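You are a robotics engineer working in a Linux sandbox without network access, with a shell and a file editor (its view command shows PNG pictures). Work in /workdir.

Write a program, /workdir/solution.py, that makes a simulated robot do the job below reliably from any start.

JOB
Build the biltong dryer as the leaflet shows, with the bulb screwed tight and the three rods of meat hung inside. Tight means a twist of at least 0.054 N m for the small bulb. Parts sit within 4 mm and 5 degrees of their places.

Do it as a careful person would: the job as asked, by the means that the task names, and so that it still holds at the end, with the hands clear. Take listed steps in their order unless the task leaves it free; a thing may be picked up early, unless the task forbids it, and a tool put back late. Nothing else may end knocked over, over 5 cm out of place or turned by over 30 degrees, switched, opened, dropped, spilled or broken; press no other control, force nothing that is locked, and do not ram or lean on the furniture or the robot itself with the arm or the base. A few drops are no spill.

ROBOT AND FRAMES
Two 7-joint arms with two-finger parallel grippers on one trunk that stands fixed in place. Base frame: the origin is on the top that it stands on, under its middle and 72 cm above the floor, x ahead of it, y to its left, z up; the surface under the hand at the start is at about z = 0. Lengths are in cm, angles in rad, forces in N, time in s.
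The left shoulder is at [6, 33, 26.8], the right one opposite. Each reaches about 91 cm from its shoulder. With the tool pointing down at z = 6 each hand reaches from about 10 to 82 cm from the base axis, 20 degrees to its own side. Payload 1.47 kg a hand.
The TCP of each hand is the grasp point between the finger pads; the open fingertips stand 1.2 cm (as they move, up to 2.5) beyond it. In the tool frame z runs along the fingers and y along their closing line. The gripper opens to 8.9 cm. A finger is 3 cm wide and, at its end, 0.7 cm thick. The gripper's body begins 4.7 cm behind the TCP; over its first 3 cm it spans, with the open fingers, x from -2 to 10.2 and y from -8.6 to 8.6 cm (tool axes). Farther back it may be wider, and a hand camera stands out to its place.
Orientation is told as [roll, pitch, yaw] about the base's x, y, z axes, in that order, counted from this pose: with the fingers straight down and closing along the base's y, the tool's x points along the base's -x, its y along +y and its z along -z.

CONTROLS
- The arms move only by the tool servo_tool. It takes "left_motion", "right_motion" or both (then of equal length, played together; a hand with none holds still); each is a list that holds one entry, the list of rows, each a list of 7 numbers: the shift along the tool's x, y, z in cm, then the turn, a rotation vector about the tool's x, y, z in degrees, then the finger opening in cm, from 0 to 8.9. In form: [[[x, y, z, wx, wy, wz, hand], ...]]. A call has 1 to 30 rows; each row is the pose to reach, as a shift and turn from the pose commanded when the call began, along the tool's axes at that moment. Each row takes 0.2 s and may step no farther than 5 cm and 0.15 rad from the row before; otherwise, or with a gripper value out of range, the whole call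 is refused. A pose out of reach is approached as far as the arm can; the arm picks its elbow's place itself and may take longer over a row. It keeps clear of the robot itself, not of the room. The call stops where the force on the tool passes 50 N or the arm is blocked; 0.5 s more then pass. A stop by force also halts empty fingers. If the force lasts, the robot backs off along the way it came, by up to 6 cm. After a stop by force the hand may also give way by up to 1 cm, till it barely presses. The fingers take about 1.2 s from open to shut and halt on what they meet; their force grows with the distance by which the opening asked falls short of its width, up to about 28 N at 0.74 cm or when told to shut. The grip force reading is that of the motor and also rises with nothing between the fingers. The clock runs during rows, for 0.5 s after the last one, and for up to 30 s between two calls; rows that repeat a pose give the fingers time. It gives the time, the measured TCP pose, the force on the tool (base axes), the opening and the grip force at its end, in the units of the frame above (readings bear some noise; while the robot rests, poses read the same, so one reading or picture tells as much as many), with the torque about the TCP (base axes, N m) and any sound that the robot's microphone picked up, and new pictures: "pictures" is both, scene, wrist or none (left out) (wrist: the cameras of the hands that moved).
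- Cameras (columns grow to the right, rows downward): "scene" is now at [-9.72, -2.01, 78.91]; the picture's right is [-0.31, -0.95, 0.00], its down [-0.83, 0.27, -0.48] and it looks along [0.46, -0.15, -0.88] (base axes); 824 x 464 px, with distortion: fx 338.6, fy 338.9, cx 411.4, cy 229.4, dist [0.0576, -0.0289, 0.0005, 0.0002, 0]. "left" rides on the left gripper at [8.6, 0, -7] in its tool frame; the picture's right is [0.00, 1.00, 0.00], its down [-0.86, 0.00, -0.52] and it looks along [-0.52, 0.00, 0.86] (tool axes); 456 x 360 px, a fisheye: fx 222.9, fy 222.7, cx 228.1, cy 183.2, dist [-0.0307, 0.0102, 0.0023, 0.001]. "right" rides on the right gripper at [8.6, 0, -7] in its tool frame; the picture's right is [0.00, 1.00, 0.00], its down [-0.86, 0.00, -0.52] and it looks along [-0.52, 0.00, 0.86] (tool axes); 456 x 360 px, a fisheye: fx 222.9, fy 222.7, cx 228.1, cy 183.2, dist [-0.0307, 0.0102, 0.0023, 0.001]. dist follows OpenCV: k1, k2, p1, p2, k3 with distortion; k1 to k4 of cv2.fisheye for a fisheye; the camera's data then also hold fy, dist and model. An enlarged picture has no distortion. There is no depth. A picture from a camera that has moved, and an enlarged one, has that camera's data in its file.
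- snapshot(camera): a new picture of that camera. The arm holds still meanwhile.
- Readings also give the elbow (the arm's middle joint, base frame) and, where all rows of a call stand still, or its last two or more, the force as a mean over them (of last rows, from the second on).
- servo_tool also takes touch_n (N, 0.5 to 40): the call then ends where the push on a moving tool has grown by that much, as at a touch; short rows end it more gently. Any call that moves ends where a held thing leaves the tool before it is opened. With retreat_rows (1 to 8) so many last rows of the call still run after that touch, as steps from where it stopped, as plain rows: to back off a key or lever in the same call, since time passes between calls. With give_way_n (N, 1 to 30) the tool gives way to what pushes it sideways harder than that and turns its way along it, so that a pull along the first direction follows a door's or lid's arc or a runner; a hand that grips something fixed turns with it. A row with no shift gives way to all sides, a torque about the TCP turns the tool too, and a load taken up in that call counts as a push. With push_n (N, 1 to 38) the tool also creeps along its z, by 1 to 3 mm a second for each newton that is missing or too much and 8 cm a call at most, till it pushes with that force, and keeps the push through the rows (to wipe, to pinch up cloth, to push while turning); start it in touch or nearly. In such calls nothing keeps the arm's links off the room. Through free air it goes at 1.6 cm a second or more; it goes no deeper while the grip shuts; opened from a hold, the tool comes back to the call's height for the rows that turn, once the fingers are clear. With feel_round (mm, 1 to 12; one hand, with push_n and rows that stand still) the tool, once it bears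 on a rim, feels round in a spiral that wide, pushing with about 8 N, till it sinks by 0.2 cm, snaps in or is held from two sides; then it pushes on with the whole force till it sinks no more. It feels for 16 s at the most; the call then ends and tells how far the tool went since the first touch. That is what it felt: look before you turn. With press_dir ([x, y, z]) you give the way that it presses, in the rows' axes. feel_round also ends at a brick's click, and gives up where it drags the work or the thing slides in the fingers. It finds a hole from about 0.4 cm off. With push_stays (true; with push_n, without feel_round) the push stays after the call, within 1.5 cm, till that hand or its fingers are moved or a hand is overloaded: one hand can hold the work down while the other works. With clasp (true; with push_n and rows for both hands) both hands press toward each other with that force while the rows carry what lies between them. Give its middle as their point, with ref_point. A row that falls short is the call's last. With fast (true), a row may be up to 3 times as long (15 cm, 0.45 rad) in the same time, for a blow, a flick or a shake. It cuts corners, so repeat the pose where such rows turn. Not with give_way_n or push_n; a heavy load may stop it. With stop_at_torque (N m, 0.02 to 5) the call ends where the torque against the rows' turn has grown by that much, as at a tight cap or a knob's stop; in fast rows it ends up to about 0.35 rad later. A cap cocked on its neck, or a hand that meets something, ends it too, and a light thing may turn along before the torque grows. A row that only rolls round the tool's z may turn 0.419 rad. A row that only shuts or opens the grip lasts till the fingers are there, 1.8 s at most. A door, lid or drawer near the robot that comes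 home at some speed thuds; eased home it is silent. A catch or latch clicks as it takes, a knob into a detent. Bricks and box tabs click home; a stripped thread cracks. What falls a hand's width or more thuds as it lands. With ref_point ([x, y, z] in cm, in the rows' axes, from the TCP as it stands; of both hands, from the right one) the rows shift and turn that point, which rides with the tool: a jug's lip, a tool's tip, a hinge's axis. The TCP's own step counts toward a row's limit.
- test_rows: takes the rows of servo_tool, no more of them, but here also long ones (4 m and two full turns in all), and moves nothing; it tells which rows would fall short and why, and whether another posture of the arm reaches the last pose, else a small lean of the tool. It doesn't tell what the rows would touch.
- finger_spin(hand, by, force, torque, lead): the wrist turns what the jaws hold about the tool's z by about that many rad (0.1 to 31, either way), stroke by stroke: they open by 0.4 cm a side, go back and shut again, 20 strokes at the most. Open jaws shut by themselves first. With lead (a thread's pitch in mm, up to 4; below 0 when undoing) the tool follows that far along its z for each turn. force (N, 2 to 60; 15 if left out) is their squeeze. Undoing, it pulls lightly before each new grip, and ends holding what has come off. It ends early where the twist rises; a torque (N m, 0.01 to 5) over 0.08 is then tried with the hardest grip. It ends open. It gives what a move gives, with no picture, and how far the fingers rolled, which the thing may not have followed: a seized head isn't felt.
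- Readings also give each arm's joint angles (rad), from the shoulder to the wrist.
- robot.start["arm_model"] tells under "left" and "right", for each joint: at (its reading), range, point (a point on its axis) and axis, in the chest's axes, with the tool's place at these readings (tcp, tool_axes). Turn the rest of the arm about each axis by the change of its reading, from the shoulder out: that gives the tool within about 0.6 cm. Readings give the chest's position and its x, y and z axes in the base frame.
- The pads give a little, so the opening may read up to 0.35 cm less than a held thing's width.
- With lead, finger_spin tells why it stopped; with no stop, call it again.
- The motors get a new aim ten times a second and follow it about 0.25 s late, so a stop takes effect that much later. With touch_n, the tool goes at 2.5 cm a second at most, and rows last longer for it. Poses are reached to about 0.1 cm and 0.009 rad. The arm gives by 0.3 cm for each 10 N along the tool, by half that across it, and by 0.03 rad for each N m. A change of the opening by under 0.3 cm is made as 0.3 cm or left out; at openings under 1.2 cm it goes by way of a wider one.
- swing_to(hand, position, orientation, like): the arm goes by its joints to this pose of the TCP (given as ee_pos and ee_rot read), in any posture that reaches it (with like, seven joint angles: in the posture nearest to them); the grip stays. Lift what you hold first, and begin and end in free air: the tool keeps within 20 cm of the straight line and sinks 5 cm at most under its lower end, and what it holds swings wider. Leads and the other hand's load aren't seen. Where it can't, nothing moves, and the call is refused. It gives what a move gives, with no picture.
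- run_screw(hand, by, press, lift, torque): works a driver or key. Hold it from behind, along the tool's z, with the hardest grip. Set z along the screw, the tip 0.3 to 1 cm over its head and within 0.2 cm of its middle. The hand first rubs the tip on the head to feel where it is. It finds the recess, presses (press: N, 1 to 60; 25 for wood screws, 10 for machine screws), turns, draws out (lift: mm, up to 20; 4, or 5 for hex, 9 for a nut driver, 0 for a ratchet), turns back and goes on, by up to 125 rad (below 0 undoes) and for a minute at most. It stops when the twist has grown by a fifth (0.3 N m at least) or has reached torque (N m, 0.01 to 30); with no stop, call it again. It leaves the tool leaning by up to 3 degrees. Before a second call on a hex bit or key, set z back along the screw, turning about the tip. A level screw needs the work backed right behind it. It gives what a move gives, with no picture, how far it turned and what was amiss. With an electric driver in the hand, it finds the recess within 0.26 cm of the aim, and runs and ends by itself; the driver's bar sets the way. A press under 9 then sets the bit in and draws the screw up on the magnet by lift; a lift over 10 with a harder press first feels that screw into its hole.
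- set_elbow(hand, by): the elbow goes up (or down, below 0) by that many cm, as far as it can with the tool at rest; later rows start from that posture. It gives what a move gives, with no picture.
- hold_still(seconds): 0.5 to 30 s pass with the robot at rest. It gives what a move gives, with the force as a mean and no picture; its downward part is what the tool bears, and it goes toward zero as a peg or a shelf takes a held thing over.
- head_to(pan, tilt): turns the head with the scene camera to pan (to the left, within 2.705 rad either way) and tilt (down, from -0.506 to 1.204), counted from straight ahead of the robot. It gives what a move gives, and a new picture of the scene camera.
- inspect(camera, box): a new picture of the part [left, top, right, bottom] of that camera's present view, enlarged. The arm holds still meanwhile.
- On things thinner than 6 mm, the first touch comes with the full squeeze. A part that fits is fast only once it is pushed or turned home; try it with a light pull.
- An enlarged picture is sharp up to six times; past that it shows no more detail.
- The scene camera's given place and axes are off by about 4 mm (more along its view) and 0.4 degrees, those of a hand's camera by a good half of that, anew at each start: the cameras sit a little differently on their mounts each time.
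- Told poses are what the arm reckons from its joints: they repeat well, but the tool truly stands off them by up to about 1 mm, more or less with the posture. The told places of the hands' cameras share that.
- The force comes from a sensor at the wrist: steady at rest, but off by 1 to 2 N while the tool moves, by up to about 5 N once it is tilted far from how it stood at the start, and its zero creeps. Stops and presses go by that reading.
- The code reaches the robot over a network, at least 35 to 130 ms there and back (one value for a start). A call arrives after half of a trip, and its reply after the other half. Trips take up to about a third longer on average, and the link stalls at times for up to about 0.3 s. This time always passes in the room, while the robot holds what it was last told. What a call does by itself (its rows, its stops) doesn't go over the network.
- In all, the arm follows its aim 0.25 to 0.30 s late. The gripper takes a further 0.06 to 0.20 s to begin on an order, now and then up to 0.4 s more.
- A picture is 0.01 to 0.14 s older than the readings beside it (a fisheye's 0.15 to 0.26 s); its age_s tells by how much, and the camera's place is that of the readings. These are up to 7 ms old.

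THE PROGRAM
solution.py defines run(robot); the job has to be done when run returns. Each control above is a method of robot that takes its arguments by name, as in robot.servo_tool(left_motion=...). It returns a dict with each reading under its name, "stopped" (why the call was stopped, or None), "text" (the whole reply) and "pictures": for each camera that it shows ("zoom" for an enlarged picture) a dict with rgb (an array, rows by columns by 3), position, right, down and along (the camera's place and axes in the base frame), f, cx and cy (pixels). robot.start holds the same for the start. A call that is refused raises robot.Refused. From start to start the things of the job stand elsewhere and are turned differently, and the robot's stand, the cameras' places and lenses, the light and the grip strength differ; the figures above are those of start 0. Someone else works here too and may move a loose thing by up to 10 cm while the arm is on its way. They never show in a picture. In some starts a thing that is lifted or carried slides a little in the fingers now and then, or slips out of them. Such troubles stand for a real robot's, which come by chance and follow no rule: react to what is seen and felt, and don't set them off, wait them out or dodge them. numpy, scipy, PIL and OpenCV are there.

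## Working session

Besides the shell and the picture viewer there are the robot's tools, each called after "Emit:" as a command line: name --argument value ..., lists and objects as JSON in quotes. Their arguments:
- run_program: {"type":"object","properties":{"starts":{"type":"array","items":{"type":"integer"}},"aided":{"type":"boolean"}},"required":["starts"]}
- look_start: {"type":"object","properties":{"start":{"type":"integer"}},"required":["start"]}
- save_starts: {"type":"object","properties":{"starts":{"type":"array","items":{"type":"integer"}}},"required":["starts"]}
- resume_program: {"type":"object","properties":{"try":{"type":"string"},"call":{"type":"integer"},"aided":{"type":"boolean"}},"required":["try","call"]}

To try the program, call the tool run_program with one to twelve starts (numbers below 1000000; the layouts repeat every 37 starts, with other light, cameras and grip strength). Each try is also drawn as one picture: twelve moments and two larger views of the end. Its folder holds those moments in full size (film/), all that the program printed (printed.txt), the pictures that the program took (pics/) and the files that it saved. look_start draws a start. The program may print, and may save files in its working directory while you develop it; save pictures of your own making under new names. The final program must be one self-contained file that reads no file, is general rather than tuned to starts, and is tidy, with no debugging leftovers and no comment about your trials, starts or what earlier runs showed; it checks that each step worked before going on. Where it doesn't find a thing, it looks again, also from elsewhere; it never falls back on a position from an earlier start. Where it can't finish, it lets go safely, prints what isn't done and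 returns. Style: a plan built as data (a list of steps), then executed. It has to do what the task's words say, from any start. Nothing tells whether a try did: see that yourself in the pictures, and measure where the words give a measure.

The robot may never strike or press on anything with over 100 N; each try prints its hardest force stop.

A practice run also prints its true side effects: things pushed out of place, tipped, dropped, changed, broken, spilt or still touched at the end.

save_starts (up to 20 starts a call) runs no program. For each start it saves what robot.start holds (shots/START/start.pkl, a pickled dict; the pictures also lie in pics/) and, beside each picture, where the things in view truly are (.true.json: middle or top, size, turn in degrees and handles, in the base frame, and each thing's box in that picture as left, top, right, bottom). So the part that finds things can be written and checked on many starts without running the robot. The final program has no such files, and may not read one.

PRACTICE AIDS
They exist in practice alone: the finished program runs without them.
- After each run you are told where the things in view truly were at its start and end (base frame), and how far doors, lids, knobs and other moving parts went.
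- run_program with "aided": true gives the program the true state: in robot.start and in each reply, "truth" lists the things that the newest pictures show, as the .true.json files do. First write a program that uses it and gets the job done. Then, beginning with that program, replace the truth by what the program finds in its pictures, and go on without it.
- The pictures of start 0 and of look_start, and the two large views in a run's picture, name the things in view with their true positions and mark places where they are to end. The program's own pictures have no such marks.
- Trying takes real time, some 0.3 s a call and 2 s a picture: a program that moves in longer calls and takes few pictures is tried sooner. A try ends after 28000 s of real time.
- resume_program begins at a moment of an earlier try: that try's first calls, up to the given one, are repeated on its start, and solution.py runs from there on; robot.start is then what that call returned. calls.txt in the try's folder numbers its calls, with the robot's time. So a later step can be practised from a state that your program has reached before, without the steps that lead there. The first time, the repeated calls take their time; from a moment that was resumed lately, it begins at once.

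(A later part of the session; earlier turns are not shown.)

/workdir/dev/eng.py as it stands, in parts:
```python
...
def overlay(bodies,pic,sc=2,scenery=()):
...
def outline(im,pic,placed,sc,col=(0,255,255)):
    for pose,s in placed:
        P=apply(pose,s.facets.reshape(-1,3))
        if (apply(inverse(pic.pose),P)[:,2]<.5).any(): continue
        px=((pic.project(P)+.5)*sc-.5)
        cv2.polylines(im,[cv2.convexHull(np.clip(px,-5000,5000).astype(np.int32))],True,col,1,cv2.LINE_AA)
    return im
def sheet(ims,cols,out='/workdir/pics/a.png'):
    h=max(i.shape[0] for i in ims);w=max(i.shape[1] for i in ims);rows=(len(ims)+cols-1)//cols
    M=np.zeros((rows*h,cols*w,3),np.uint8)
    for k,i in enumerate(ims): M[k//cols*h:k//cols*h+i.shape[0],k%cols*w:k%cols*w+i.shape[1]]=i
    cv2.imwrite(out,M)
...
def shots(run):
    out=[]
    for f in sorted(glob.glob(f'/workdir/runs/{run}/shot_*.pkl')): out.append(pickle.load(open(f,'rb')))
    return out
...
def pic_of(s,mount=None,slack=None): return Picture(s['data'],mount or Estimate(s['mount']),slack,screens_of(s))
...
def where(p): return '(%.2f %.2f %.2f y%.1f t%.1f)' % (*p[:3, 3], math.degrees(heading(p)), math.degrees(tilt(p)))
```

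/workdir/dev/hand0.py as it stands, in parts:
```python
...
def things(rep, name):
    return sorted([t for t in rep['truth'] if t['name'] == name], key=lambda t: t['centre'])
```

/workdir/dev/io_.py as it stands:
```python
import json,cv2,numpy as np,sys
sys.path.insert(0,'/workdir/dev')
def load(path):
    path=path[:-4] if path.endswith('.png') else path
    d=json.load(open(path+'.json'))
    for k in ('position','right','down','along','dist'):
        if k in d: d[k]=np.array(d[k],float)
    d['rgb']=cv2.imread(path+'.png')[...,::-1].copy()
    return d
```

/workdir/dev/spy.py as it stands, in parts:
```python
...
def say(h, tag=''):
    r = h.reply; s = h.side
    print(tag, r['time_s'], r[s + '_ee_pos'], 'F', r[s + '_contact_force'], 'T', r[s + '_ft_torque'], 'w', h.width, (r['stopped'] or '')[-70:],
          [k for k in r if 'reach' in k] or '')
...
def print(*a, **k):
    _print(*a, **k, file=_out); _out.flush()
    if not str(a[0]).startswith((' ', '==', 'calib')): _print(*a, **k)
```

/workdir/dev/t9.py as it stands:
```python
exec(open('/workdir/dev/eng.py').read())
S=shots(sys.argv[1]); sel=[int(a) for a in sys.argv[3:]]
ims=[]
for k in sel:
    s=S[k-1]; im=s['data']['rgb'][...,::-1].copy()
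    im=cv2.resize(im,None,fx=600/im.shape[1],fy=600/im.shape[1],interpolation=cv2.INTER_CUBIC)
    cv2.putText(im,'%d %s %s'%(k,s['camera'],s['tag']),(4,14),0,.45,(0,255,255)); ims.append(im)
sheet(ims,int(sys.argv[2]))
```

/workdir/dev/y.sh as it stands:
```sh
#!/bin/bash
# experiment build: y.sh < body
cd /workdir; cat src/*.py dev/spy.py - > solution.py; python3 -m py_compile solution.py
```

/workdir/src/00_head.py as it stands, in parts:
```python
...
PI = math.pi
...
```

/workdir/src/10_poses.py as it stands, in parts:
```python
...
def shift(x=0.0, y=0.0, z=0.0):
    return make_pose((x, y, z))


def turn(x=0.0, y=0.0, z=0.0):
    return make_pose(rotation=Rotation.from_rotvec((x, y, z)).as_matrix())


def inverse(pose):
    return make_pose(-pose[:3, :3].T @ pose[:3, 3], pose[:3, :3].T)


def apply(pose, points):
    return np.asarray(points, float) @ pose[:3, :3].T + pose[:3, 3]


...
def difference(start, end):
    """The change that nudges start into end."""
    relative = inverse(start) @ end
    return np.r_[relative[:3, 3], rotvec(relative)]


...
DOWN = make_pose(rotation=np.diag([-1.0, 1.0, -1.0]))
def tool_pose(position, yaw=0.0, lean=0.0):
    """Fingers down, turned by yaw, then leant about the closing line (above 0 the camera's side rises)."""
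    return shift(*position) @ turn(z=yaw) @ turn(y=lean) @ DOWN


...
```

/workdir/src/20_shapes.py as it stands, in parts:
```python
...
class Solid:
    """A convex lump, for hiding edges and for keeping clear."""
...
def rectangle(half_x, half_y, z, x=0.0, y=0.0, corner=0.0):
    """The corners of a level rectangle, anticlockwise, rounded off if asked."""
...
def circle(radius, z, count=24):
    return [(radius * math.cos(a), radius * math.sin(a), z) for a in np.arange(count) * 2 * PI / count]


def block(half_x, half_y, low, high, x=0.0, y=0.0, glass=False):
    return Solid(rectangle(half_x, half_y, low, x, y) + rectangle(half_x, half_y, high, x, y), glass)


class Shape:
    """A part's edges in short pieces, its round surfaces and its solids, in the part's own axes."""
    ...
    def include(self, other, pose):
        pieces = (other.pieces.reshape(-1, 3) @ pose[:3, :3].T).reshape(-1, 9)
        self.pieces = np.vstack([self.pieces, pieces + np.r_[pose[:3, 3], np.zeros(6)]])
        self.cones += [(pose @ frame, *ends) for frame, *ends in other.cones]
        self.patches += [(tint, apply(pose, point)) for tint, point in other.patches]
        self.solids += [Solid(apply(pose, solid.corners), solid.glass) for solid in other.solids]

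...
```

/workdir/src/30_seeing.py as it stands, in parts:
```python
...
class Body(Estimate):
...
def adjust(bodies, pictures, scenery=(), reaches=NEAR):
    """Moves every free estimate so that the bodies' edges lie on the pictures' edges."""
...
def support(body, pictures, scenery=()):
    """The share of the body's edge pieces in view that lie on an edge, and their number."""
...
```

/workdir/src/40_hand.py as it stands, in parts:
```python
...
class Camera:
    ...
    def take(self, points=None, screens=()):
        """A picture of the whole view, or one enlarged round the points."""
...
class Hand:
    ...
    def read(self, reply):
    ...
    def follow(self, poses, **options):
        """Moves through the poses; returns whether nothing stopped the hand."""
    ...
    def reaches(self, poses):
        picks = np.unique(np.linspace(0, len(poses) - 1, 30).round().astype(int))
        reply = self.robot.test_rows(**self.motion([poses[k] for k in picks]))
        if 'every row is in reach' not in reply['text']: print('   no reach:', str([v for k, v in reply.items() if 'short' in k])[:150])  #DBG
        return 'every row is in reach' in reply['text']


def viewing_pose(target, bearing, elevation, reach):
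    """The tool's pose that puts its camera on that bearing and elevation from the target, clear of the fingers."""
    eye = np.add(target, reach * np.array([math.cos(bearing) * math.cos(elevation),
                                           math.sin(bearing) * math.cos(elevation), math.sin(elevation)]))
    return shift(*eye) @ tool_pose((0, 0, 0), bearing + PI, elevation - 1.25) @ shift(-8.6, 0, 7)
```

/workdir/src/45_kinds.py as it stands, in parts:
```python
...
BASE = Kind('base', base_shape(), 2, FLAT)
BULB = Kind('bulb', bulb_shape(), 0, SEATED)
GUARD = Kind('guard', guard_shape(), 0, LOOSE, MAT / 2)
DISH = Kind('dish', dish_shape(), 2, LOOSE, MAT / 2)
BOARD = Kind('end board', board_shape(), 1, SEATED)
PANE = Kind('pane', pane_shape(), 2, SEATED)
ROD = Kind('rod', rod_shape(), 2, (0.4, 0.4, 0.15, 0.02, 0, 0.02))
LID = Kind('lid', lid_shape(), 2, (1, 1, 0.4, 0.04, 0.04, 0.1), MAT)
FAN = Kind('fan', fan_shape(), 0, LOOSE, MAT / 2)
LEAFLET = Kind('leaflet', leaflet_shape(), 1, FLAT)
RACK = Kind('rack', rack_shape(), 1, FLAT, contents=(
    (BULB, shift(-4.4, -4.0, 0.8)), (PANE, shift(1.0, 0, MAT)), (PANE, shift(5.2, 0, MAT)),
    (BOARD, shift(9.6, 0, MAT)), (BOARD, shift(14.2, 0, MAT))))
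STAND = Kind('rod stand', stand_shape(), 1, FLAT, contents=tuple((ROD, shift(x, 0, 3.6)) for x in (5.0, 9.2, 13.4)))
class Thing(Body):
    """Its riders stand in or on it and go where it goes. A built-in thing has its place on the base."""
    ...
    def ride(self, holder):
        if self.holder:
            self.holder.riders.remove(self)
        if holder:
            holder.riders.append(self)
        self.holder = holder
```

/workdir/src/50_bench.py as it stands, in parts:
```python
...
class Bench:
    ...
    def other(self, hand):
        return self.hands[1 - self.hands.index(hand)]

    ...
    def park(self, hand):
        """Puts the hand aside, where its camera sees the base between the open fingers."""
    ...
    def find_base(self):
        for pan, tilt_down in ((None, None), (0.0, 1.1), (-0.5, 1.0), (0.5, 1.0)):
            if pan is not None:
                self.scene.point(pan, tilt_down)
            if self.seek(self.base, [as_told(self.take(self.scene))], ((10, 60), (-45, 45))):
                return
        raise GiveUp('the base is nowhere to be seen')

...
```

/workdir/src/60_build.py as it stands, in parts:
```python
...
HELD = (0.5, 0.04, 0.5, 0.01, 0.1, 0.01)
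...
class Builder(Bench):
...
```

```bash
cd /workdir && dev/y.sh <<'EOF'
def run(robot):
    b = Builder(robot)
    b.find_base()
    L, R = b.hands
    b.room = [block(200, 200, -10, 0)]
    for hand, views in ((L, [((0,0,25), 0.6, 0.35, 42), ((0,0,25), 1.2, 0.4, 30), ((0,0,50), 0.9, 0.0, 45)]), (R, [((0,0,25), -0.5, 0.35, 42), ((0,0,25), -1.2, 0.4, 30)])):
        b.park(b.other(hand))
        for target, bearing, el, reach in views:
            goal = viewing_pose(target, bearing, el, reach)
            way = hand.way(hand.aim, goal, max(goal[2,3], hand.aim[2,3], 36), 0)
            way = way[0]+way[1]+way[2]
            ok = hand.reaches(way)
            print('view', hand.side, where(goal @ inverse(DOWN)), ok)
            if ok:
                hand.follow(way); say(hand); b.take(hand.camera)
        b.park(hand)
    b.take(b.scene)
    import pprint
    pprint.pprint(robot.start['arm_model'])
EOF
python3 - <<'EOF'
import sys; sys.path.insert(0,'/workdir/dev')
exec(open('/workdir/dev/eng.py').read())
for t,b,e,r in [((0,0,25), 0.6, 0.35, 42), ((0,0,25), 1.2, 0.4, 30), ((0,0,50), 0.9, 0.0, 45),((0,0,25), -0.5, 0.35, 42), ((0,0,25), -1.2, 0.4, 30)]:
    g=viewing_pose(t,b,e,r); print(g[:3,3], g[:3,2], apply(g,(0,0,-25)))
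EOF
```

```text
[23.625 16.163 41.787] [-0.647 -0.442 -0.622] [39.788 27.22  57.327]
[ 6.05  15.562 38.524] [-0.272 -0.7   -0.66 ] [12.856 33.068 55.023]
[22.157 27.922 55.954] [-0.59  -0.743 -0.315] [36.905 46.506 63.837]
[ 25.12  -13.723  41.787] [-0.687  0.376 -0.622] [ 42.306 -23.112  57.327]
[  6.05  -15.562  38.524] [-0.272  0.7   -0.66 ] [ 12.856 -33.068  55.023]
```

```bash
cd /workdir && sed -i 's/((0,0,25), 0.6, 0.35, 42), ((0,0,25), 1.2, 0.4, 30), ((0,0,50), 0.9, 0.0, 45)/((0,0,25), 0.2, 0.35, 42), ((0,0,25), 0.8, 0.4, 42), ((0,0,20), 1.05, 0.6, 62)/; s/((0,0,25), -0.5, 0.35, 42), ((0,0,25), -1.2, 0.4, 30)/((0,0,25), -0.3, 0.35, 42), ((0,0,25), -0.8, 0.4, 42)/' solution.py && tail -22 solution.py
```

```text
def print(*a, **k):
    _print(*a, **k, file=_out); _out.flush()
    if not str(a[0]).startswith((' ', '==', 'calib')): _print(*a, **k)
def run(robot):
    b = Builder(robot)
    b.find_base()
    L, R = b.hands
    b.room = [block(200, 200, -10, 0)]
    for hand, views in ((L, [((0,0,25), 0.2, 0.35, 42), ((0,0,25), 0.8, 0.4, 42), ((0,0,20), 1.05, 0.6, 62)]), (R, [((0,0,25), -0.3, 0.35, 42), ((0,0,25), -0.8, 0.4, 42)])):
        b.park(b.other(hand))
        for target, bearing, el, reach in views:
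            goal = viewing_pose(target, bearing, el, reach)
            way = hand.way(hand.aim, goal, max(goal[2,3], hand.aim[2,3], 36), 0)
            way = way[0]+way[1]+way[2]
            ok = hand.reaches(way)
            print('view', hand.side, where(goal @ inverse(DOWN)), ok)
            if ok:
                hand.follow(way); say(hand); b.take(hand.camera)
        b.park(hand)
    b.take(b.scene)
    import pprint
    pprint.pprint(robot.start['arm_model'])
```

Emit:
run_program --starts '[3]'

```text
start 3: the program ran to its end; ended at 41 s after 25 calls; force stops 0; side effects: none; picture: runs/019_start3/film.png
truly, at the start (base frame, cm): dryer base middle [31.0, -13.5, 2.2], turned -90.0 degrees; bulb guard middle [11.3, 20.9, 3.3], turned -50.0 degrees; drip dish middle [23.9, 37.5, 1.9], turned 76.0 degrees; end board middle [48.1, 23.0, 8.1], turned 180.0 degrees; window pane middle [39.5, 23.0, 7.4], turned -90.0 degrees; drip dish middle [27.3, 25.0, 2.0], turned -90.0 degrees; end board middle [52.7, 23.0, 8.1], turned 180.0 degrees; window pane middle [43.7, 23.0, 7.4], turned -90.0 degrees; rod of biltong middle [42.3, -54.1, 8.6], turned -81.0 degrees; rod of biltong middle [46.5, -53.5, 8.6], turned -81.0 degrees; rod of biltong middle [50.6, -52.8, 8.6], turned -81.0 degrees; dryer lid middle [29.3, -56.2, 2.3], turned -81.0 degrees; round fan middle [25.5, 16.0, 2.2], turned -90.0 degrees; small bulb middle [34.1, 19.0, 3.3], turned -90.0 degrees; biltong dryer leaflet middle [54.0, -15.0, 13.3], turned -87.0 degrees; panel rack middle [38.5, 23.0, 1.6], turned -90.0 degrees
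truly, at the end (base frame, cm): dryer base middle [31.0, -13.5, 2.2], turned -90.0 degrees; bulb guard middle [11.3, 20.9, 3.3], turned -50.0 degrees; drip dish middle [23.9, 37.5, 1.9], turned 76.0 degrees; end board middle [48.1, 23.0, 8.1], turned 180.0 degrees; window pane middle [39.5, 23.0, 7.4], turned -90.0 degrees; drip dish middle [27.3, 25.0, 2.0], turned -90.0 degrees; end board middle [52.7, 23.0, 8.1], turned 180.0 degrees; window pane middle [43.7, 23.0, 7.4], turned -90.0 degrees; rod of biltong middle [42.3, -54.1, 8.6], turned -81.0 degrees; rod of biltong middle [46.5, -53.5, 8.6], turned -81.0 degrees; rod of biltong middle [50.6, -52.8, 8.6], turned -81.0 degrees; dryer lid middle [29.3, -56.2, 2.3], turned -81.0 degrees; round fan middle [25.5, 16.0, 2.2], turned -90.0 degrees; small bulb middle [34.1, 19.0, 3.3], turned -90.0 degrees; rod stand middle [37.4, -54.9, 7.1], turned -81.0 degrees; panel rack middle [38.5, 23.0, 1.6], turned -90.0 degrees
s': [[0.0, 0.0, -1.0],
                   [0.6337, 0.7736, 0.0],
                   [0.1669, -0.1367, -0.9765],
                   [0.4361, 0.8985, -0.0513],
                   [-0.8178, 0.4194, 0.3942],
                   [0.4559, 0.89, -0.0012],
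                   [0.002, 0.0002, 1.0]],
          'point': [[6.0, 33.0, 0.0],
                    [6.0, 33.0, 0.0],
                    [1.11, 37.01, 28.61],
                    [5.75, 34.81, 29.71],
                    [36.67, 19.44, 23.32],
                    [36.67, 19.44, 23.32],
                    [43.42, 15.98, 13.61]],
          'range': [[-3.05433, 3.05433],
                    [-2.02458, 2.05949],
                    [-3.05433, 3.05433],
                    [-0.05236, 3.15905],
                    [-3.05433, 3.05433],
                    [-1.65806, 3.10669],
                    [-3.05433, 3.05433]],
          'slides': [False, False, False, False, False, False, False],
          'tcp': [43.39, 15.97, -1.37],
          'tool_axes': [[-1.0, -0.0008, 0.002],
                        [-0.0008, 1.0, -0.0002],
                        [-0.002, -0.0002, -1.0]]},
 'right': {'at': [1.41808,
                  -0.49655,
                  -0.85608,
                  2.15129,
                  -0.37839,
                  1.34792,
                  -2.42775],
           'axis': [[0.0, 0.0, 1.0],
                    [-0.9884, 0.1521, 0.0],
                    [-0.0725, -0.4708, 0.8793],
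                    [-0.5468, 0.7561, 0.3598],
                    [0.7373, 0.6384, -0.2212],
                    [-0.6547, 0.7559, -0.0005],
                    [0.0002, -0.0005, -1.0]],
           'point': [[6.0, -33.0, 0.0],
                     [6.0, -33.0, 0.0],
                     [3.88, -46.79, 25.77],
                     [8.26, -44.41, 27.41],
                     [36.58, -23.66, 26.86],
                     [36.58, -23.66, 26.86],
                     [42.33, -18.69, 17.15]],
           'range': [[-3.05433, 3.05433],
                     [-2.02458, 2.05949],
                     [-3.05433, 3.05433],
                     [-0.05236, 3.15905],
                     [-3.05433, 3.05433],
                     [-1.65806, 3.10669],
                     [-3.05433, 3.05433]],
           'slides': [False, False, False, False, False, False, False],
           'tcp': [42.33, -18.7, 2.17],
           'tool_axes': [[-1.0, 0.0001, -0.0002],
                         [0.0001, 1.0, -0.0005],
                         [0.0002, -0.0005, -1.0]]}}
```

```bash
cd /workdir && cat runs/019_start3/log.txt | cut -c1-200; python3 dev/t9.py 019_start3 3 2 3 4 5 6 7
```

```text
   cand base 0.30 0.75 (31.06 -13.71 -0.02 y0.2 t0.0)
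   cand base 0.07 0.30 (27.20 24.19 -0.00 y3.0 t0.0)
   cand base 0.06 0.39 (50.31 30.44 0.01 y90.6 t0.0)
view left (28.05 5.69 41.79 y-168.5 t51.6) True
 19.7 [28.05, 5.67, 41.8] F [0.2, 0.0, -0.5] T [0.0, 0.07, -0.01] w 8.88  
view left (19.33 19.91 43.20 y-134.2 t48.7) True
 22.9 [19.31, 19.97, 43.18] F [0.1, -0.3, -0.3] T [0.01, 0.02, -0.03] w 8.88  
view left (19.95 34.77 54.64 y-119.8 t37.2) True
 26.1 [19.9, 34.79, 54.65] F [-0.3, 0.5, -0.4] T [-0.08, -0.02, 0.05] w 8.88  
view right (27.35 -8.46 41.79 y162.8 t51.6) True
 34.3 [27.28, -8.44, 41.74] F [0.4, -0.6, 0.0] T [0.03, 0.04, -0.09] w 8.88  
view right (19.33 -19.91 43.20 y134.2 t48.7) True
 37.3 [19.33, -19.85, 43.21] F [0.1, -0.5, 0.1] T [0.03, 0.0, -0.06] w 8.88  
```

View /workdir/pics/a.png

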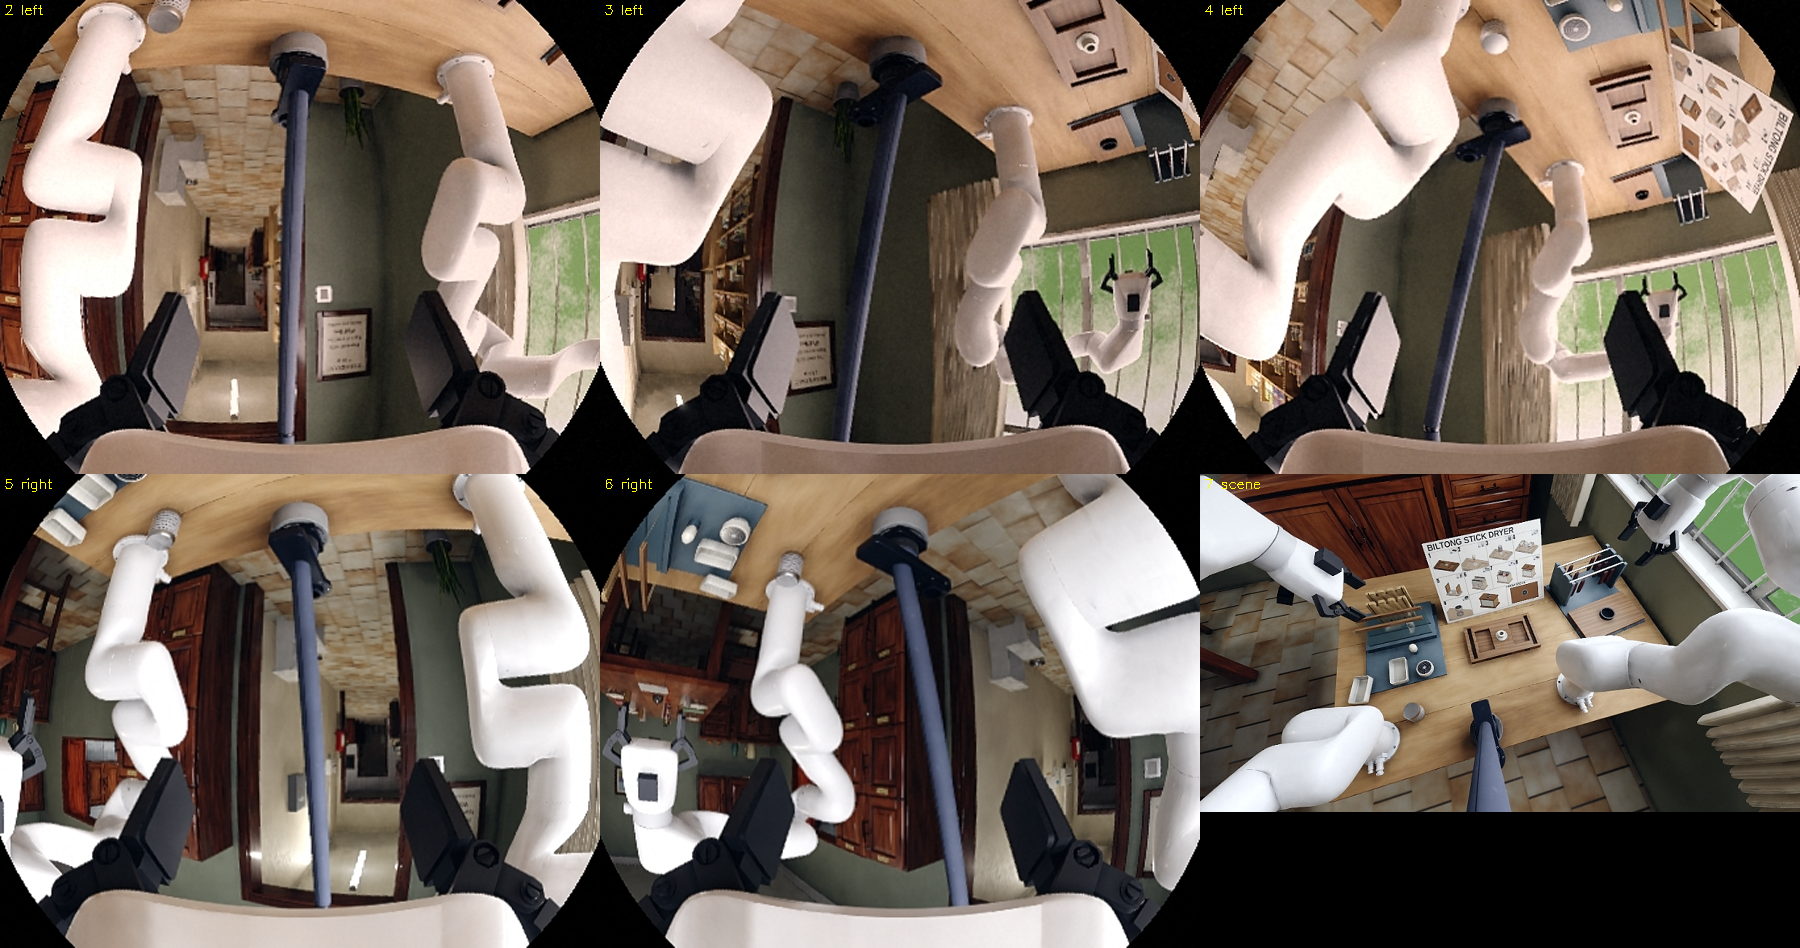

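```bash
cd /workdir && cat > dev/t12.py <<'EOF'
exec(open('/workdir/dev/eng.py').read())
S=shots('019_start3')
print(S[6]['data']['position'], S[6]['data']['along'])
st=load(3) if False else None
pan=math.atan2(S[6]['data']['along'][1],S[6]['data']['along'][0]); print(pan)
F=turn(z=pan)
placed=[(np.eye(4),Solid(circle(5,0)+circle(5,4.5))),(F,block(9.5,2.5,6,8.5,x=-2)),(F,Solid(rectangle(1.5,1.5,8,x=0)+rectangle(1.5,1.5,75,x=-12)))]
for y in(33,-33): placed+=[(shift(6,y),Solid(circle(6.5,0)+circle(6.5,1.2))),(shift(6,y),Solid(circle(4.7,0)+circle(4.7,32)))]
ims=[]
for k in (2,3,4,5,6):
    p=pic_of(S[k-1]); sc=2
    im=cv2.resize(p.rgb.astype(np.uint8)[...,::-1],None,fx=sc,fy=sc,interpolation=cv2.INTER_CUBIC)
    im=(255*(im/255.)**.6).astype(np.uint8)
    ims.append(outline(im,p,placed,sc)[:,150:760])
sheet(ims,3)
EOF
python3 dev/t12.py
```

```text
[-9.77 -1.72 78.8 ] [ 0.45  -0.124 -0.885]
-0.2683403572171083
```

View /workdir/pics/a.png

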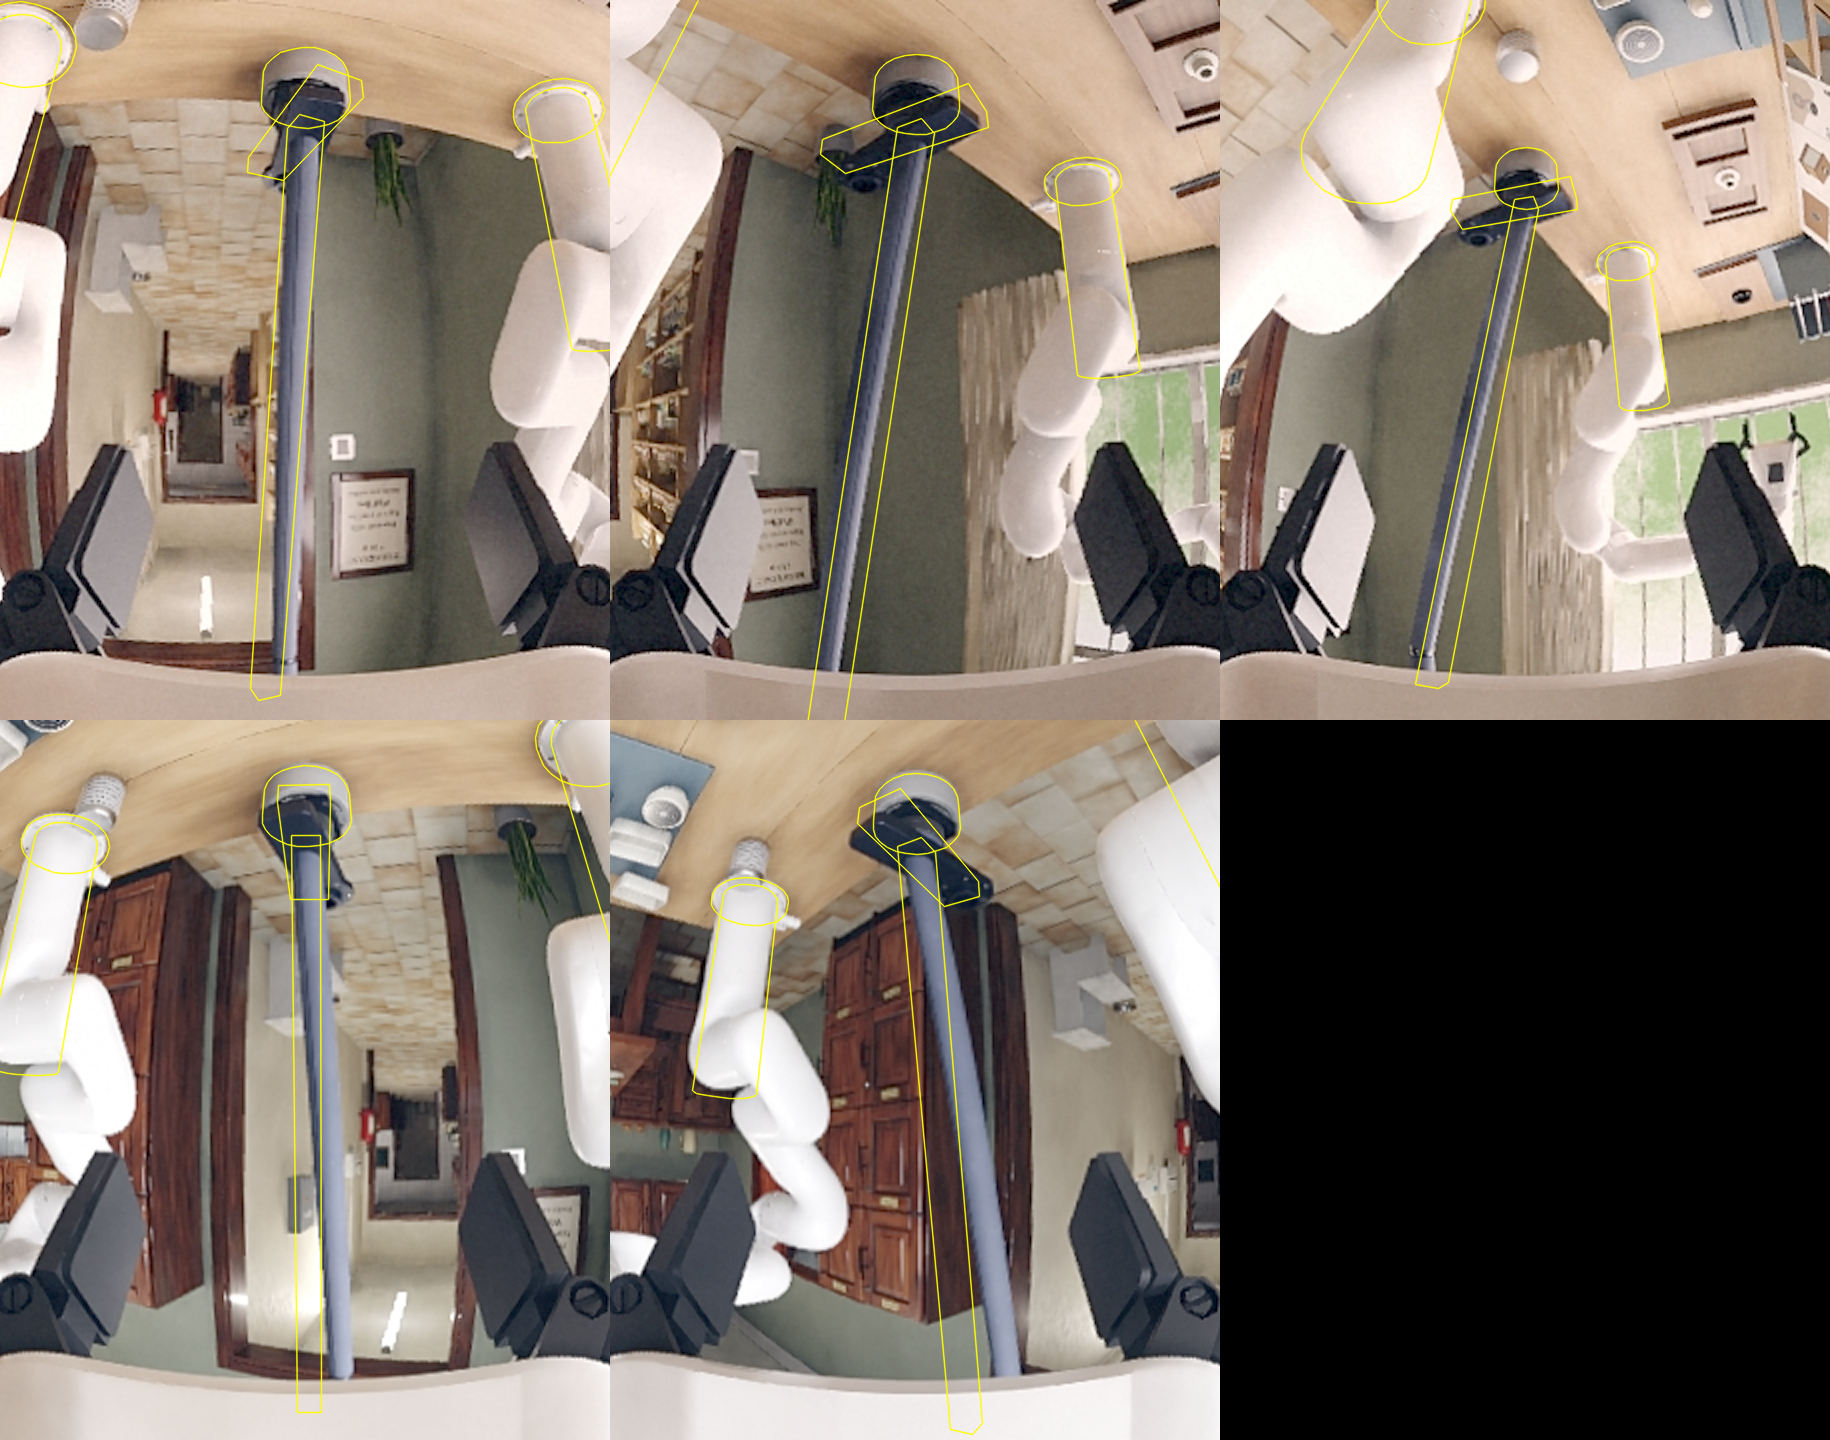

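```bash
cd /workdir && cat runs/018_start2/log.txt | cut -c1-230 | grep -v cand | tail -n +151; echo; cat runs/018_start1/log.txt | cut -c1-230 | grep -v cand | awk '/== step 6/,/== step 8/' | grep -v err;  cat runs/018_start1/log.txt | cut -c1-230 | grep -v cand | awk '/== step 11/,0' | grep -v err
```

```text
   over mouth 533.8 [29.22, -8.02, 18.74] F [-0.3, 0.1, -1.3] T [-0.01, -0.03, 0.01] w 0.8  
     err [-0.022 -0.01  -0.    -0.005  0.004  0.001]
   stop 536.5 [29.28, -7.96, 16.78] F [-0.1, -0.3, -0.1] T [0.15, -0.01, 0.02] w 0.8 ommanded pose now lies on the row's line, as far along as the tool got 
   lowered to -0.06
   examine rod 0.72 (29.79 -8.15 5.20 y-0.7 t0.0) -> (29.80 -8.14 5.19 y-0.8 t0.1) 124
   placed [ 0.014  0.014 -0.01   0.001  0.    -0.002]
== step 10 hang the near rod in its notches calls 294 cpu 83
  take right (46.13 -48.95 15.05 y-97.5 t14.4) put (23.84 -8.03 16.54 y-90.7 t14.3)
   examine rod stand 0.57 (32.39 -47.16 0.12 y-7.5 t0.0) -> (32.43 -47.13 0.10 y-7.5 t0.0) 126
   examine rod 0.49 (45.72 -48.87 3.70 y-7.5 t0.0) -> (45.83 -48.91 3.68 y-7.6 t0.2) 125
   visit not free
hang the near rod in its notches: the rod was not where it had been
  take right (46.18 -48.96 15.02 y-97.6 t14.2) put (23.84 -8.03 16.54 y-90.7 t14.3)
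   examine rod stand 0.61 (32.48 -47.16 0.05 y-7.6 t0.1) -> (32.40 -47.16 0.06 y-7.4 t0.1) 133
   examine rod 0.55 (45.68 -48.89 3.69 y-7.4 t0.1) -> (45.85 -48.82 3.64 y-7.7 t0.2) 132
   examine rod 0.56 (45.85 -48.82 3.64 y-7.7 t0.2) -> (45.84 -48.82 3.60 y-7.7 t0.3) 135
   gripped 571.1 [46.25, -48.92, 14.92] F [0.0, -0.4, -0.3] T [0.11, 0.07, 0.0] w 0.8  
   sight base 0.68 (26.61 -8.03 -0.02 y-0.9 t0.1) held 0.72 [-0.121 -0.008  0.004  0.001 -0.003  0.003] ['0.77', '0.60', '0.90'] ['(26.74 3.32 1.03 y89.1 t0.6)', '(26.54 -19.69 1.01 y-91.3 t0.3)'] 136
   sight base 0.70 (26.60 -8.04 -0.01 y-0.9 t0.1) held 0.71 [-0.061  0.019 -0.128 -0.002 -0.011 -0.003] ['0.61', '0.74', '0.76'] ['(26.70 3.32 1.06 y89.1 t0.6)', '(26.50 -19.61 1.05 y-90.9 t0.2)'] 139
   over mouth 586.9 [23.82, -7.92, 18.28] F [0.3, -0.6, -1.3] T [0.08, 0.05, -0.02] w 0.8  
     err [-0.089  0.01   0.041  0.004  0.002  0.003]
   stop 589.5 [23.83, -7.84, 16.5] F [0.1, -1.2, 0.7] T [0.13, 0.0, -0.02] w 0.8 ommanded pose now lies on the row's line, as far along as the tool got 
   lowered to 0.08
   examine rod 0.74 (23.42 -8.01 5.19 y-0.7 t0.0) -> (23.44 -7.96 5.21 y-0.9 t0.0) 144
   placed [ 0.02   0.051  0.014 -0.    -0.    -0.004]
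== step 11 put on the lid calls 336 cpu 92
  take right (24.45 -45.98 4.78 y172.0 t0.3) put (26.62 -8.06 19.19 y179.3 t0.0)
   examine lid 0.73 0.58 0.74 (24.43 -45.99 0.68 y172.0 t0.3) -> (24.34 -46.02 0.77 y172.1 t0.2) 145
   examine lid 0.70 (24.34 -46.02 0.77 y172.1 t0.2) -> (24.40 -46.01 0.90 y172.1 t0.2) 147
   gripped 609.6 [24.37, -45.99, 4.96] F [-0.6, -0.5, 0.3] T [0.26, 0.03, 0.18] w 5.53  
   sight base 0.68 (26.62 -8.05 0.02 y-0.8 t0.2) held 0.70 [ 0.042  0.036 -0.029  0.002 -0.001  0.001] ['0.52', '0.71', '0.89'] ['(26.71 3.40 1.10 y88.8 t0.2)', '(26.52 -19.59 1.07 y-90.1 t0.2)'] 148
   over mouth 617.3 [26.73, -8.06, 20.35] F [-0.2, -0.1, -2.8] T [0.01, -0.03, 0.01] w 5.53  
     err [ 0.14   0.028  0.041 -0.001  0.001  0.005]
   stop 619.0 [26.68, -8.03, 19.48] F [-0.1, 0.0, -2.7] T [0.0, 0.02, 0.02] w 5.53 ommanded pose now lies on the row's line, as far along as the tool got 
   lowered to 0.29
   examine lid 0.76 (26.63 -8.07 15.12 y179.4 t0.0) -> (26.64 -8.06 15.15 y179.1 t0.2) 153
   placed [-0.01  -0.01   0.028  0.001 -0.003 -0.004]
== step 12 set the fan in the collar calls 357 cpu 97
  take left (4.32 21.54 4.15 y120.1 t30.3) put (26.65 -8.05 20.67 y134.2 t29.8)
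   examine fan 0.74 0.94 0.74 (4.32 21.58 0.46 y-0.0 t0.6) -> (4.41 21.62 0.12 y-0.0 t0.4) 154
   examine fan 0.93 (4.41 21.62 0.12 y-0.0 t0.4) -> (4.44 21.58 0.16 y-0.0 t0.2) 156
   gripped 646.7 [4.51, 21.57, 3.86] F [-0.1, -0.2, 0.3] T [-0.01, -0.02, 0.0] w 5.55  
   sight base 0.69 (26.62 -8.06 0.03 y-0.9 t0.1) held 0.78 [-0.112 -0.006  0.085  0.001 -0.003 -0.001] ['0.57', '0.87', '0.98'] ['(26.66 -8.06 15.15 y179.1 t0.2)'] 157
   over mouth 654.6 [26.71, -8.23, 22.59] F [0.0, -0.2, -0.4] T [0.0, 0.0, -0.01] w 5.55  
     err [-0.018  0.08  -0.042  0.002  0.001 -0.001]
   stop 657.3 [26.77, -8.19, 20.65] F [0.0, 0.1, 0.3] T [-0.03, 0.01, 0.01] w 5.55 ommanded pose now lies on the row's line, as far along as the tool got 
   lowered to -0.04
   examine fan 0.97 (26.67 -8.07 16.98 y13.9 t0.0) -> (26.69 -8.11 16.98 y13.9 t0.6) 162
   placed [ 0.002 -0.048 -0.001  0.011  0.001  0.   ]
== end calls 382

== step 6 slide the far pane down its grooves calls 184 cpu 63
  take left (39.46 22.97 14.41 y90.0 t0.3) put (36.57 -13.60 16.17 y89.3 t0.0)
   examine rack 0.73 (38.44 22.91 -0.09 y-0.0 t0.3) -> (38.45 22.94 -0.13 y-0.0 t0.3) 77
   examine pane 0.75 (39.45 22.94 0.57 y-0.0 t0.3) -> (39.41 22.91 0.50 y-0.0 t0.7) 76
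   examine pane 0.75 (39.41 22.91 0.50 y-0.0 t0.7) -> (39.43 23.01 0.45 y0.0 t0.3) 79
   gripped 391.4 [39.51, 23.14, 14.27] F [0.5, 0.3, -0.2] T [-0.08, 0.06, 0.0] w 0.8  
   sight base 0.79 (31.03 -13.49 -0.03 y-0.5 t0.1) held 0.83 [ 0.062 -0.01  -0.011 -0.011  0.     0.002] ['0.86', '0.89', '0.82'] ['(31.15 -2.08 0.93 y89.5 t0.3)', '(30.88 -25.01 0.99 y-90.5 t0.1)'] 80
   over mouth 398.6 [36.61, -13.49, 30.17] F [0.5, 0.4, -1.1] T [-0.07, 0.08, 0.01] w 0.8  
   stop 411.6 [36.56, -13.55, 16.05] F [0.3, 0.5, -0.6] T [-0.11, 0.1, 0.01] w 0.8 ommanded pose now lies on the row's line, as far along as the tool got 
   lowered to -0.11
   examine pane 0.88 (36.55 -13.57 2.37 y-0.7 t0.0) -> (36.53 -13.63 2.35 y-0.9 t0.2) 85
   placed [-0.015 -0.063 -0.015 -0.002  0.002 -0.003]
== step 7 slide the near pane down its grooves calls 207 cpu 65
  take left (43.68 23.01 14.36 y90.0 t0.3) put (25.55 -13.46 16.17 y89.3 t0.0)
   examine rack 0.71 (38.45 22.94 -0.13 y-0.0 t0.3) -> (38.45 22.91 -0.18 y0.1 t0.4) 87
   examine pane 0.74 (43.66 22.92 0.50 y0.1 t0.4) -> (43.66 22.94 0.46 y-0.0 t0.6) 86
   examine pane 0.80 (43.66 22.94 0.46 y-0.0 t0.6) -> (43.59 22.98 0.43 y-0.1 t0.6) 89
   gripped 427.5 [43.7, 23.15, 14.27] F [0.5, 0.3, 0.1] T [-0.07, 0.05, 0.02] w 0.8  
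   sight base 0.76 (31.07 -13.49 -0.05 y-0.5 t0.1) held 0.75 [-0.071 -0.012  1.153 -0.011 -0.006 -0.   ] ['0.81', '0.56', '0.80'] ['(31.24 -2.02 0.93 y89.4 t0.2)', '(30.92 -25.03 0.95 y-90.9 t0.1)'] 90
   over mouth 435.1 [25.62, -13.51, 31.12] F [0.2, 0.4, -1.2] T [-0.06, 0.02, 0.01] w 0.8  
   stop 436.7 [25.64, -13.49, 30.51] F [0.6, 0.4, -1.0] T [-0.08, 0.07, 0.0] w 0.8 ommanded pose now lies on the row's line, as far along as the tool got 
   lowered to 13.20
   sight base 0.77 (31.07 -13.51 -0.02 y-0.5 t0.1) held 0.74 [ 0.09  -0.03  -0.027 -0.003  0.012  0.002] ['0.93', '0.57', '0.75'] ['(31.23 -2.06 0.96 y89.3 t0.2)', '(30.93 -25.03 1.00 y-90.9 t0.1)'] 93
   over mouth 439.7 [25.51, -13.45, 31.17] F [0.4, 0.5, -1.2] T [-0.1, 0.04, 0.0] w 0.8  
   stop 441.4 [25.56, -13.46, 30.6] F [0.5, 0.6, -0.4] T [-0.19, 0.06, 0.01] w 0.8 ommanded pose now lies on the row's line, as far along as the tool got 
   lowered to 13.29
   sight base 0.77 (31.06 -13.52 0.01 y-0.5 t0.1) held 0.79 [ 0.157 -0.004 -0.093 -0.004 -0.    -0.003] ['0.84', '0.54', '0.92'] ['(31.23 -2.07 0.99 y89.3 t0.2)', '(30.91 -25.05 1.02 y-90.9 t0.1)'] 96
   over mouth 444.5 [25.51, -13.27, 31.18] F [0.5, 0.6, -1.3] T [-0.09, 0.07, 0.01] w 0.8  
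   stop 457.7 [25.6, -13.28, 17.21] F [0.1, 1.5, 0.9] T [-0.19, 0.1, 0.07] w 0.8 ommanded pose now lies on the row's line, as far along as the tool got 
   lowered to -0.04
   examine pane 0.88 (25.60 -13.46 2.41 y-0.8 t0.0) -> (25.51 -13.40 2.31 y-0.8 t0.6) 101
   placed [-0.092  0.054 -0.1    0.     0.011  0.001]
== step 8 hang the middle rod in its notches calls 242 cpu 70
== step 11 put on the lid calls 328 cpu 85
  take right (16.47 -60.12 4.80 y127.0 t0.3) put (31.18 -13.56 19.23 y-120.6 t0.0)
   examine lid 0.82 0.46 0.88 (16.45 -60.12 0.70 y67.0 t0.3) -> (16.39 -60.09 0.74 y67.1 t0.2) 141
   examine lid 0.89 (16.39 -60.09 0.74 y67.1 t0.2) -> (16.37 -60.08 0.73 y67.1 t0.3) 143
   gripped 593.0 [16.4, -60.14, 4.81] F [-1.6, 0.0, -0.5] T [0.06, -0.23, 0.03] w 5.52  
   sight base 0.75 (31.06 -13.57 0.04 y-0.5 t0.2) held 0.81 [-0.125  0.044 -0.132 -0.002  0.005  0.003] ['0.75', '0.81', '0.94'] ['(31.24 -2.09 1.05 y89.2 t0.1)', '(31.13 -25.11 1.08 y-90.3 t0.3)'] 144
   over mouth 601.7 [31.25, -13.49, 20.32] F [-1.4, -0.1, -3.1] T [0.02, -0.21, -0.01] w 5.52  
   stop 603.7 [31.23, -13.43, 19.35] F [-1.7, -0.6, -3.2] T [0.07, -0.17, -0.05] w 5.52 ommanded pose now lies on the row's line, as far along as the tool got 
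   lowered to 0.24
   examine lid 0.85 (31.23 -13.59 15.14 y179.9 t0.0) -> (31.23 -13.56 15.12 y179.6 t0.1) 149
   placed [-0.001 -0.021 -0.022  0.002 -0.001 -0.005]
== step 12 set the fan in the collar calls 349 cpu 89
  take left (18.82 16.74 3.86 y-120.0 t1.5) put (31.24 -13.56 20.69 y-135.5 t0.0)
   examine fan 0.95 0.95 0.72 (18.92 16.73 0.16 y-0.0 t1.5) -> (18.86 16.79 0.00 y-0.0 t0.2) 150
   examine fan 0.71 (18.86 16.79 0.00 y-0.0 t0.2) -> (18.86 16.79 0.00 y-0.0 t0.2) 152
   gripped 629.9 [18.86, 16.8, 3.68] F [0.5, 0.6, -0.3] T [-0.1, 0.07, 0.01] w 5.56  
   sight base 0.79 (31.03 -13.51 0.01 y-0.5 t0.2) held 0.89 [ 0.04  -0.001 -0.104  0.007 -0.004 -0.   ] ['0.93', '0.94', '0.92'] ['(31.16 -13.49 15.09 y179.6 t0.2)'] 153
   over mouth 637.1 [31.21, -13.46, 22.38] F [0.7, 0.6, -0.6] T [-0.09, 0.09, 0.0] w 5.56  
   lowered to -0.11
   examine fan 0.87 (31.17 -13.49 16.96 y-15.4 t0.0) -> (31.23 -13.56 16.97 y-15.4 t0.1) 158
   placed [ 0.081 -0.048  0.008  0.001  0.    -0.   ]
== end calls 373
```

```bash
cd /workdir && cat > dev/st.py <<'EOF'
exec(open('/workdir/dev/eng.py').read())
KINDS={k.name: k for k in (BASE, BULB, GUARD, DISH, BOARD, PANE, ROD, LID, FAN, LEAFLET, RACK, STAND)}
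def state(run,k):
    st=pickle.load(open(f'/workdir/runs/{run}/state_{k:02d}.pkl','rb')); things=[]
    for n,pose,place,_ in st['things']:
        t=Thing(KINDS[n],pose); t.riders=[]; t.place=place; things.append(t)
    for t,(_,_,_,h) in zip(things,st['things']):
        if h is not None: t.ride(things[h])
    return things
def shot(run,k): return pickle.load(open(f'/workdir/runs/{run}/shot_{k:03d}.pkl','rb'))
EOF
cat > dev/t13.py <<'EOF'
exec(open('/workdir/dev/st.py').read())
run='018_start2'; T=state(run,6); S=[shot(run,k) for k in (80,81,82)]
P=[pic_of(s) for s in S]
hp=S[0]['hands']['left'][0]
grip=tool_pose((0,0,13.8),PI/2)
scen=[t for t in T if t.holder and t.holder.kind is BASE]+[T[0]]
ims=[]
for dx in (-0.1,0.39):
    held=Body(Shape(),hp,HELD); held.shape.include(PANE.shape,inverse(grip))
    held.pose=hp@shift(dx,0,-0.12)
    adjust([held],P,scen)
    print(difference(hp,held.pose),[support(held,[p],scen) for p in P])
    ims+=[overlay([held],p,1.5 if p.rgb.shape[1]<500 else .9,scen) for p in P]
sheet(ims,3)
EOF
python3 dev/t13.py
```

```text
[-0.133 -0.003 -0.101 -0.005  0.002 -0.   ] [(0.7647058823529411, 51), (0.47126436781609193, 87), (0.8974358974358975, 117)]
[ 0.41  -0.012 -0.086 -0.005  0.004  0.   ] [(0.8148148148148148, 54), (0.4883720930232558, 86), (0.8017241379310345, 116)]
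```

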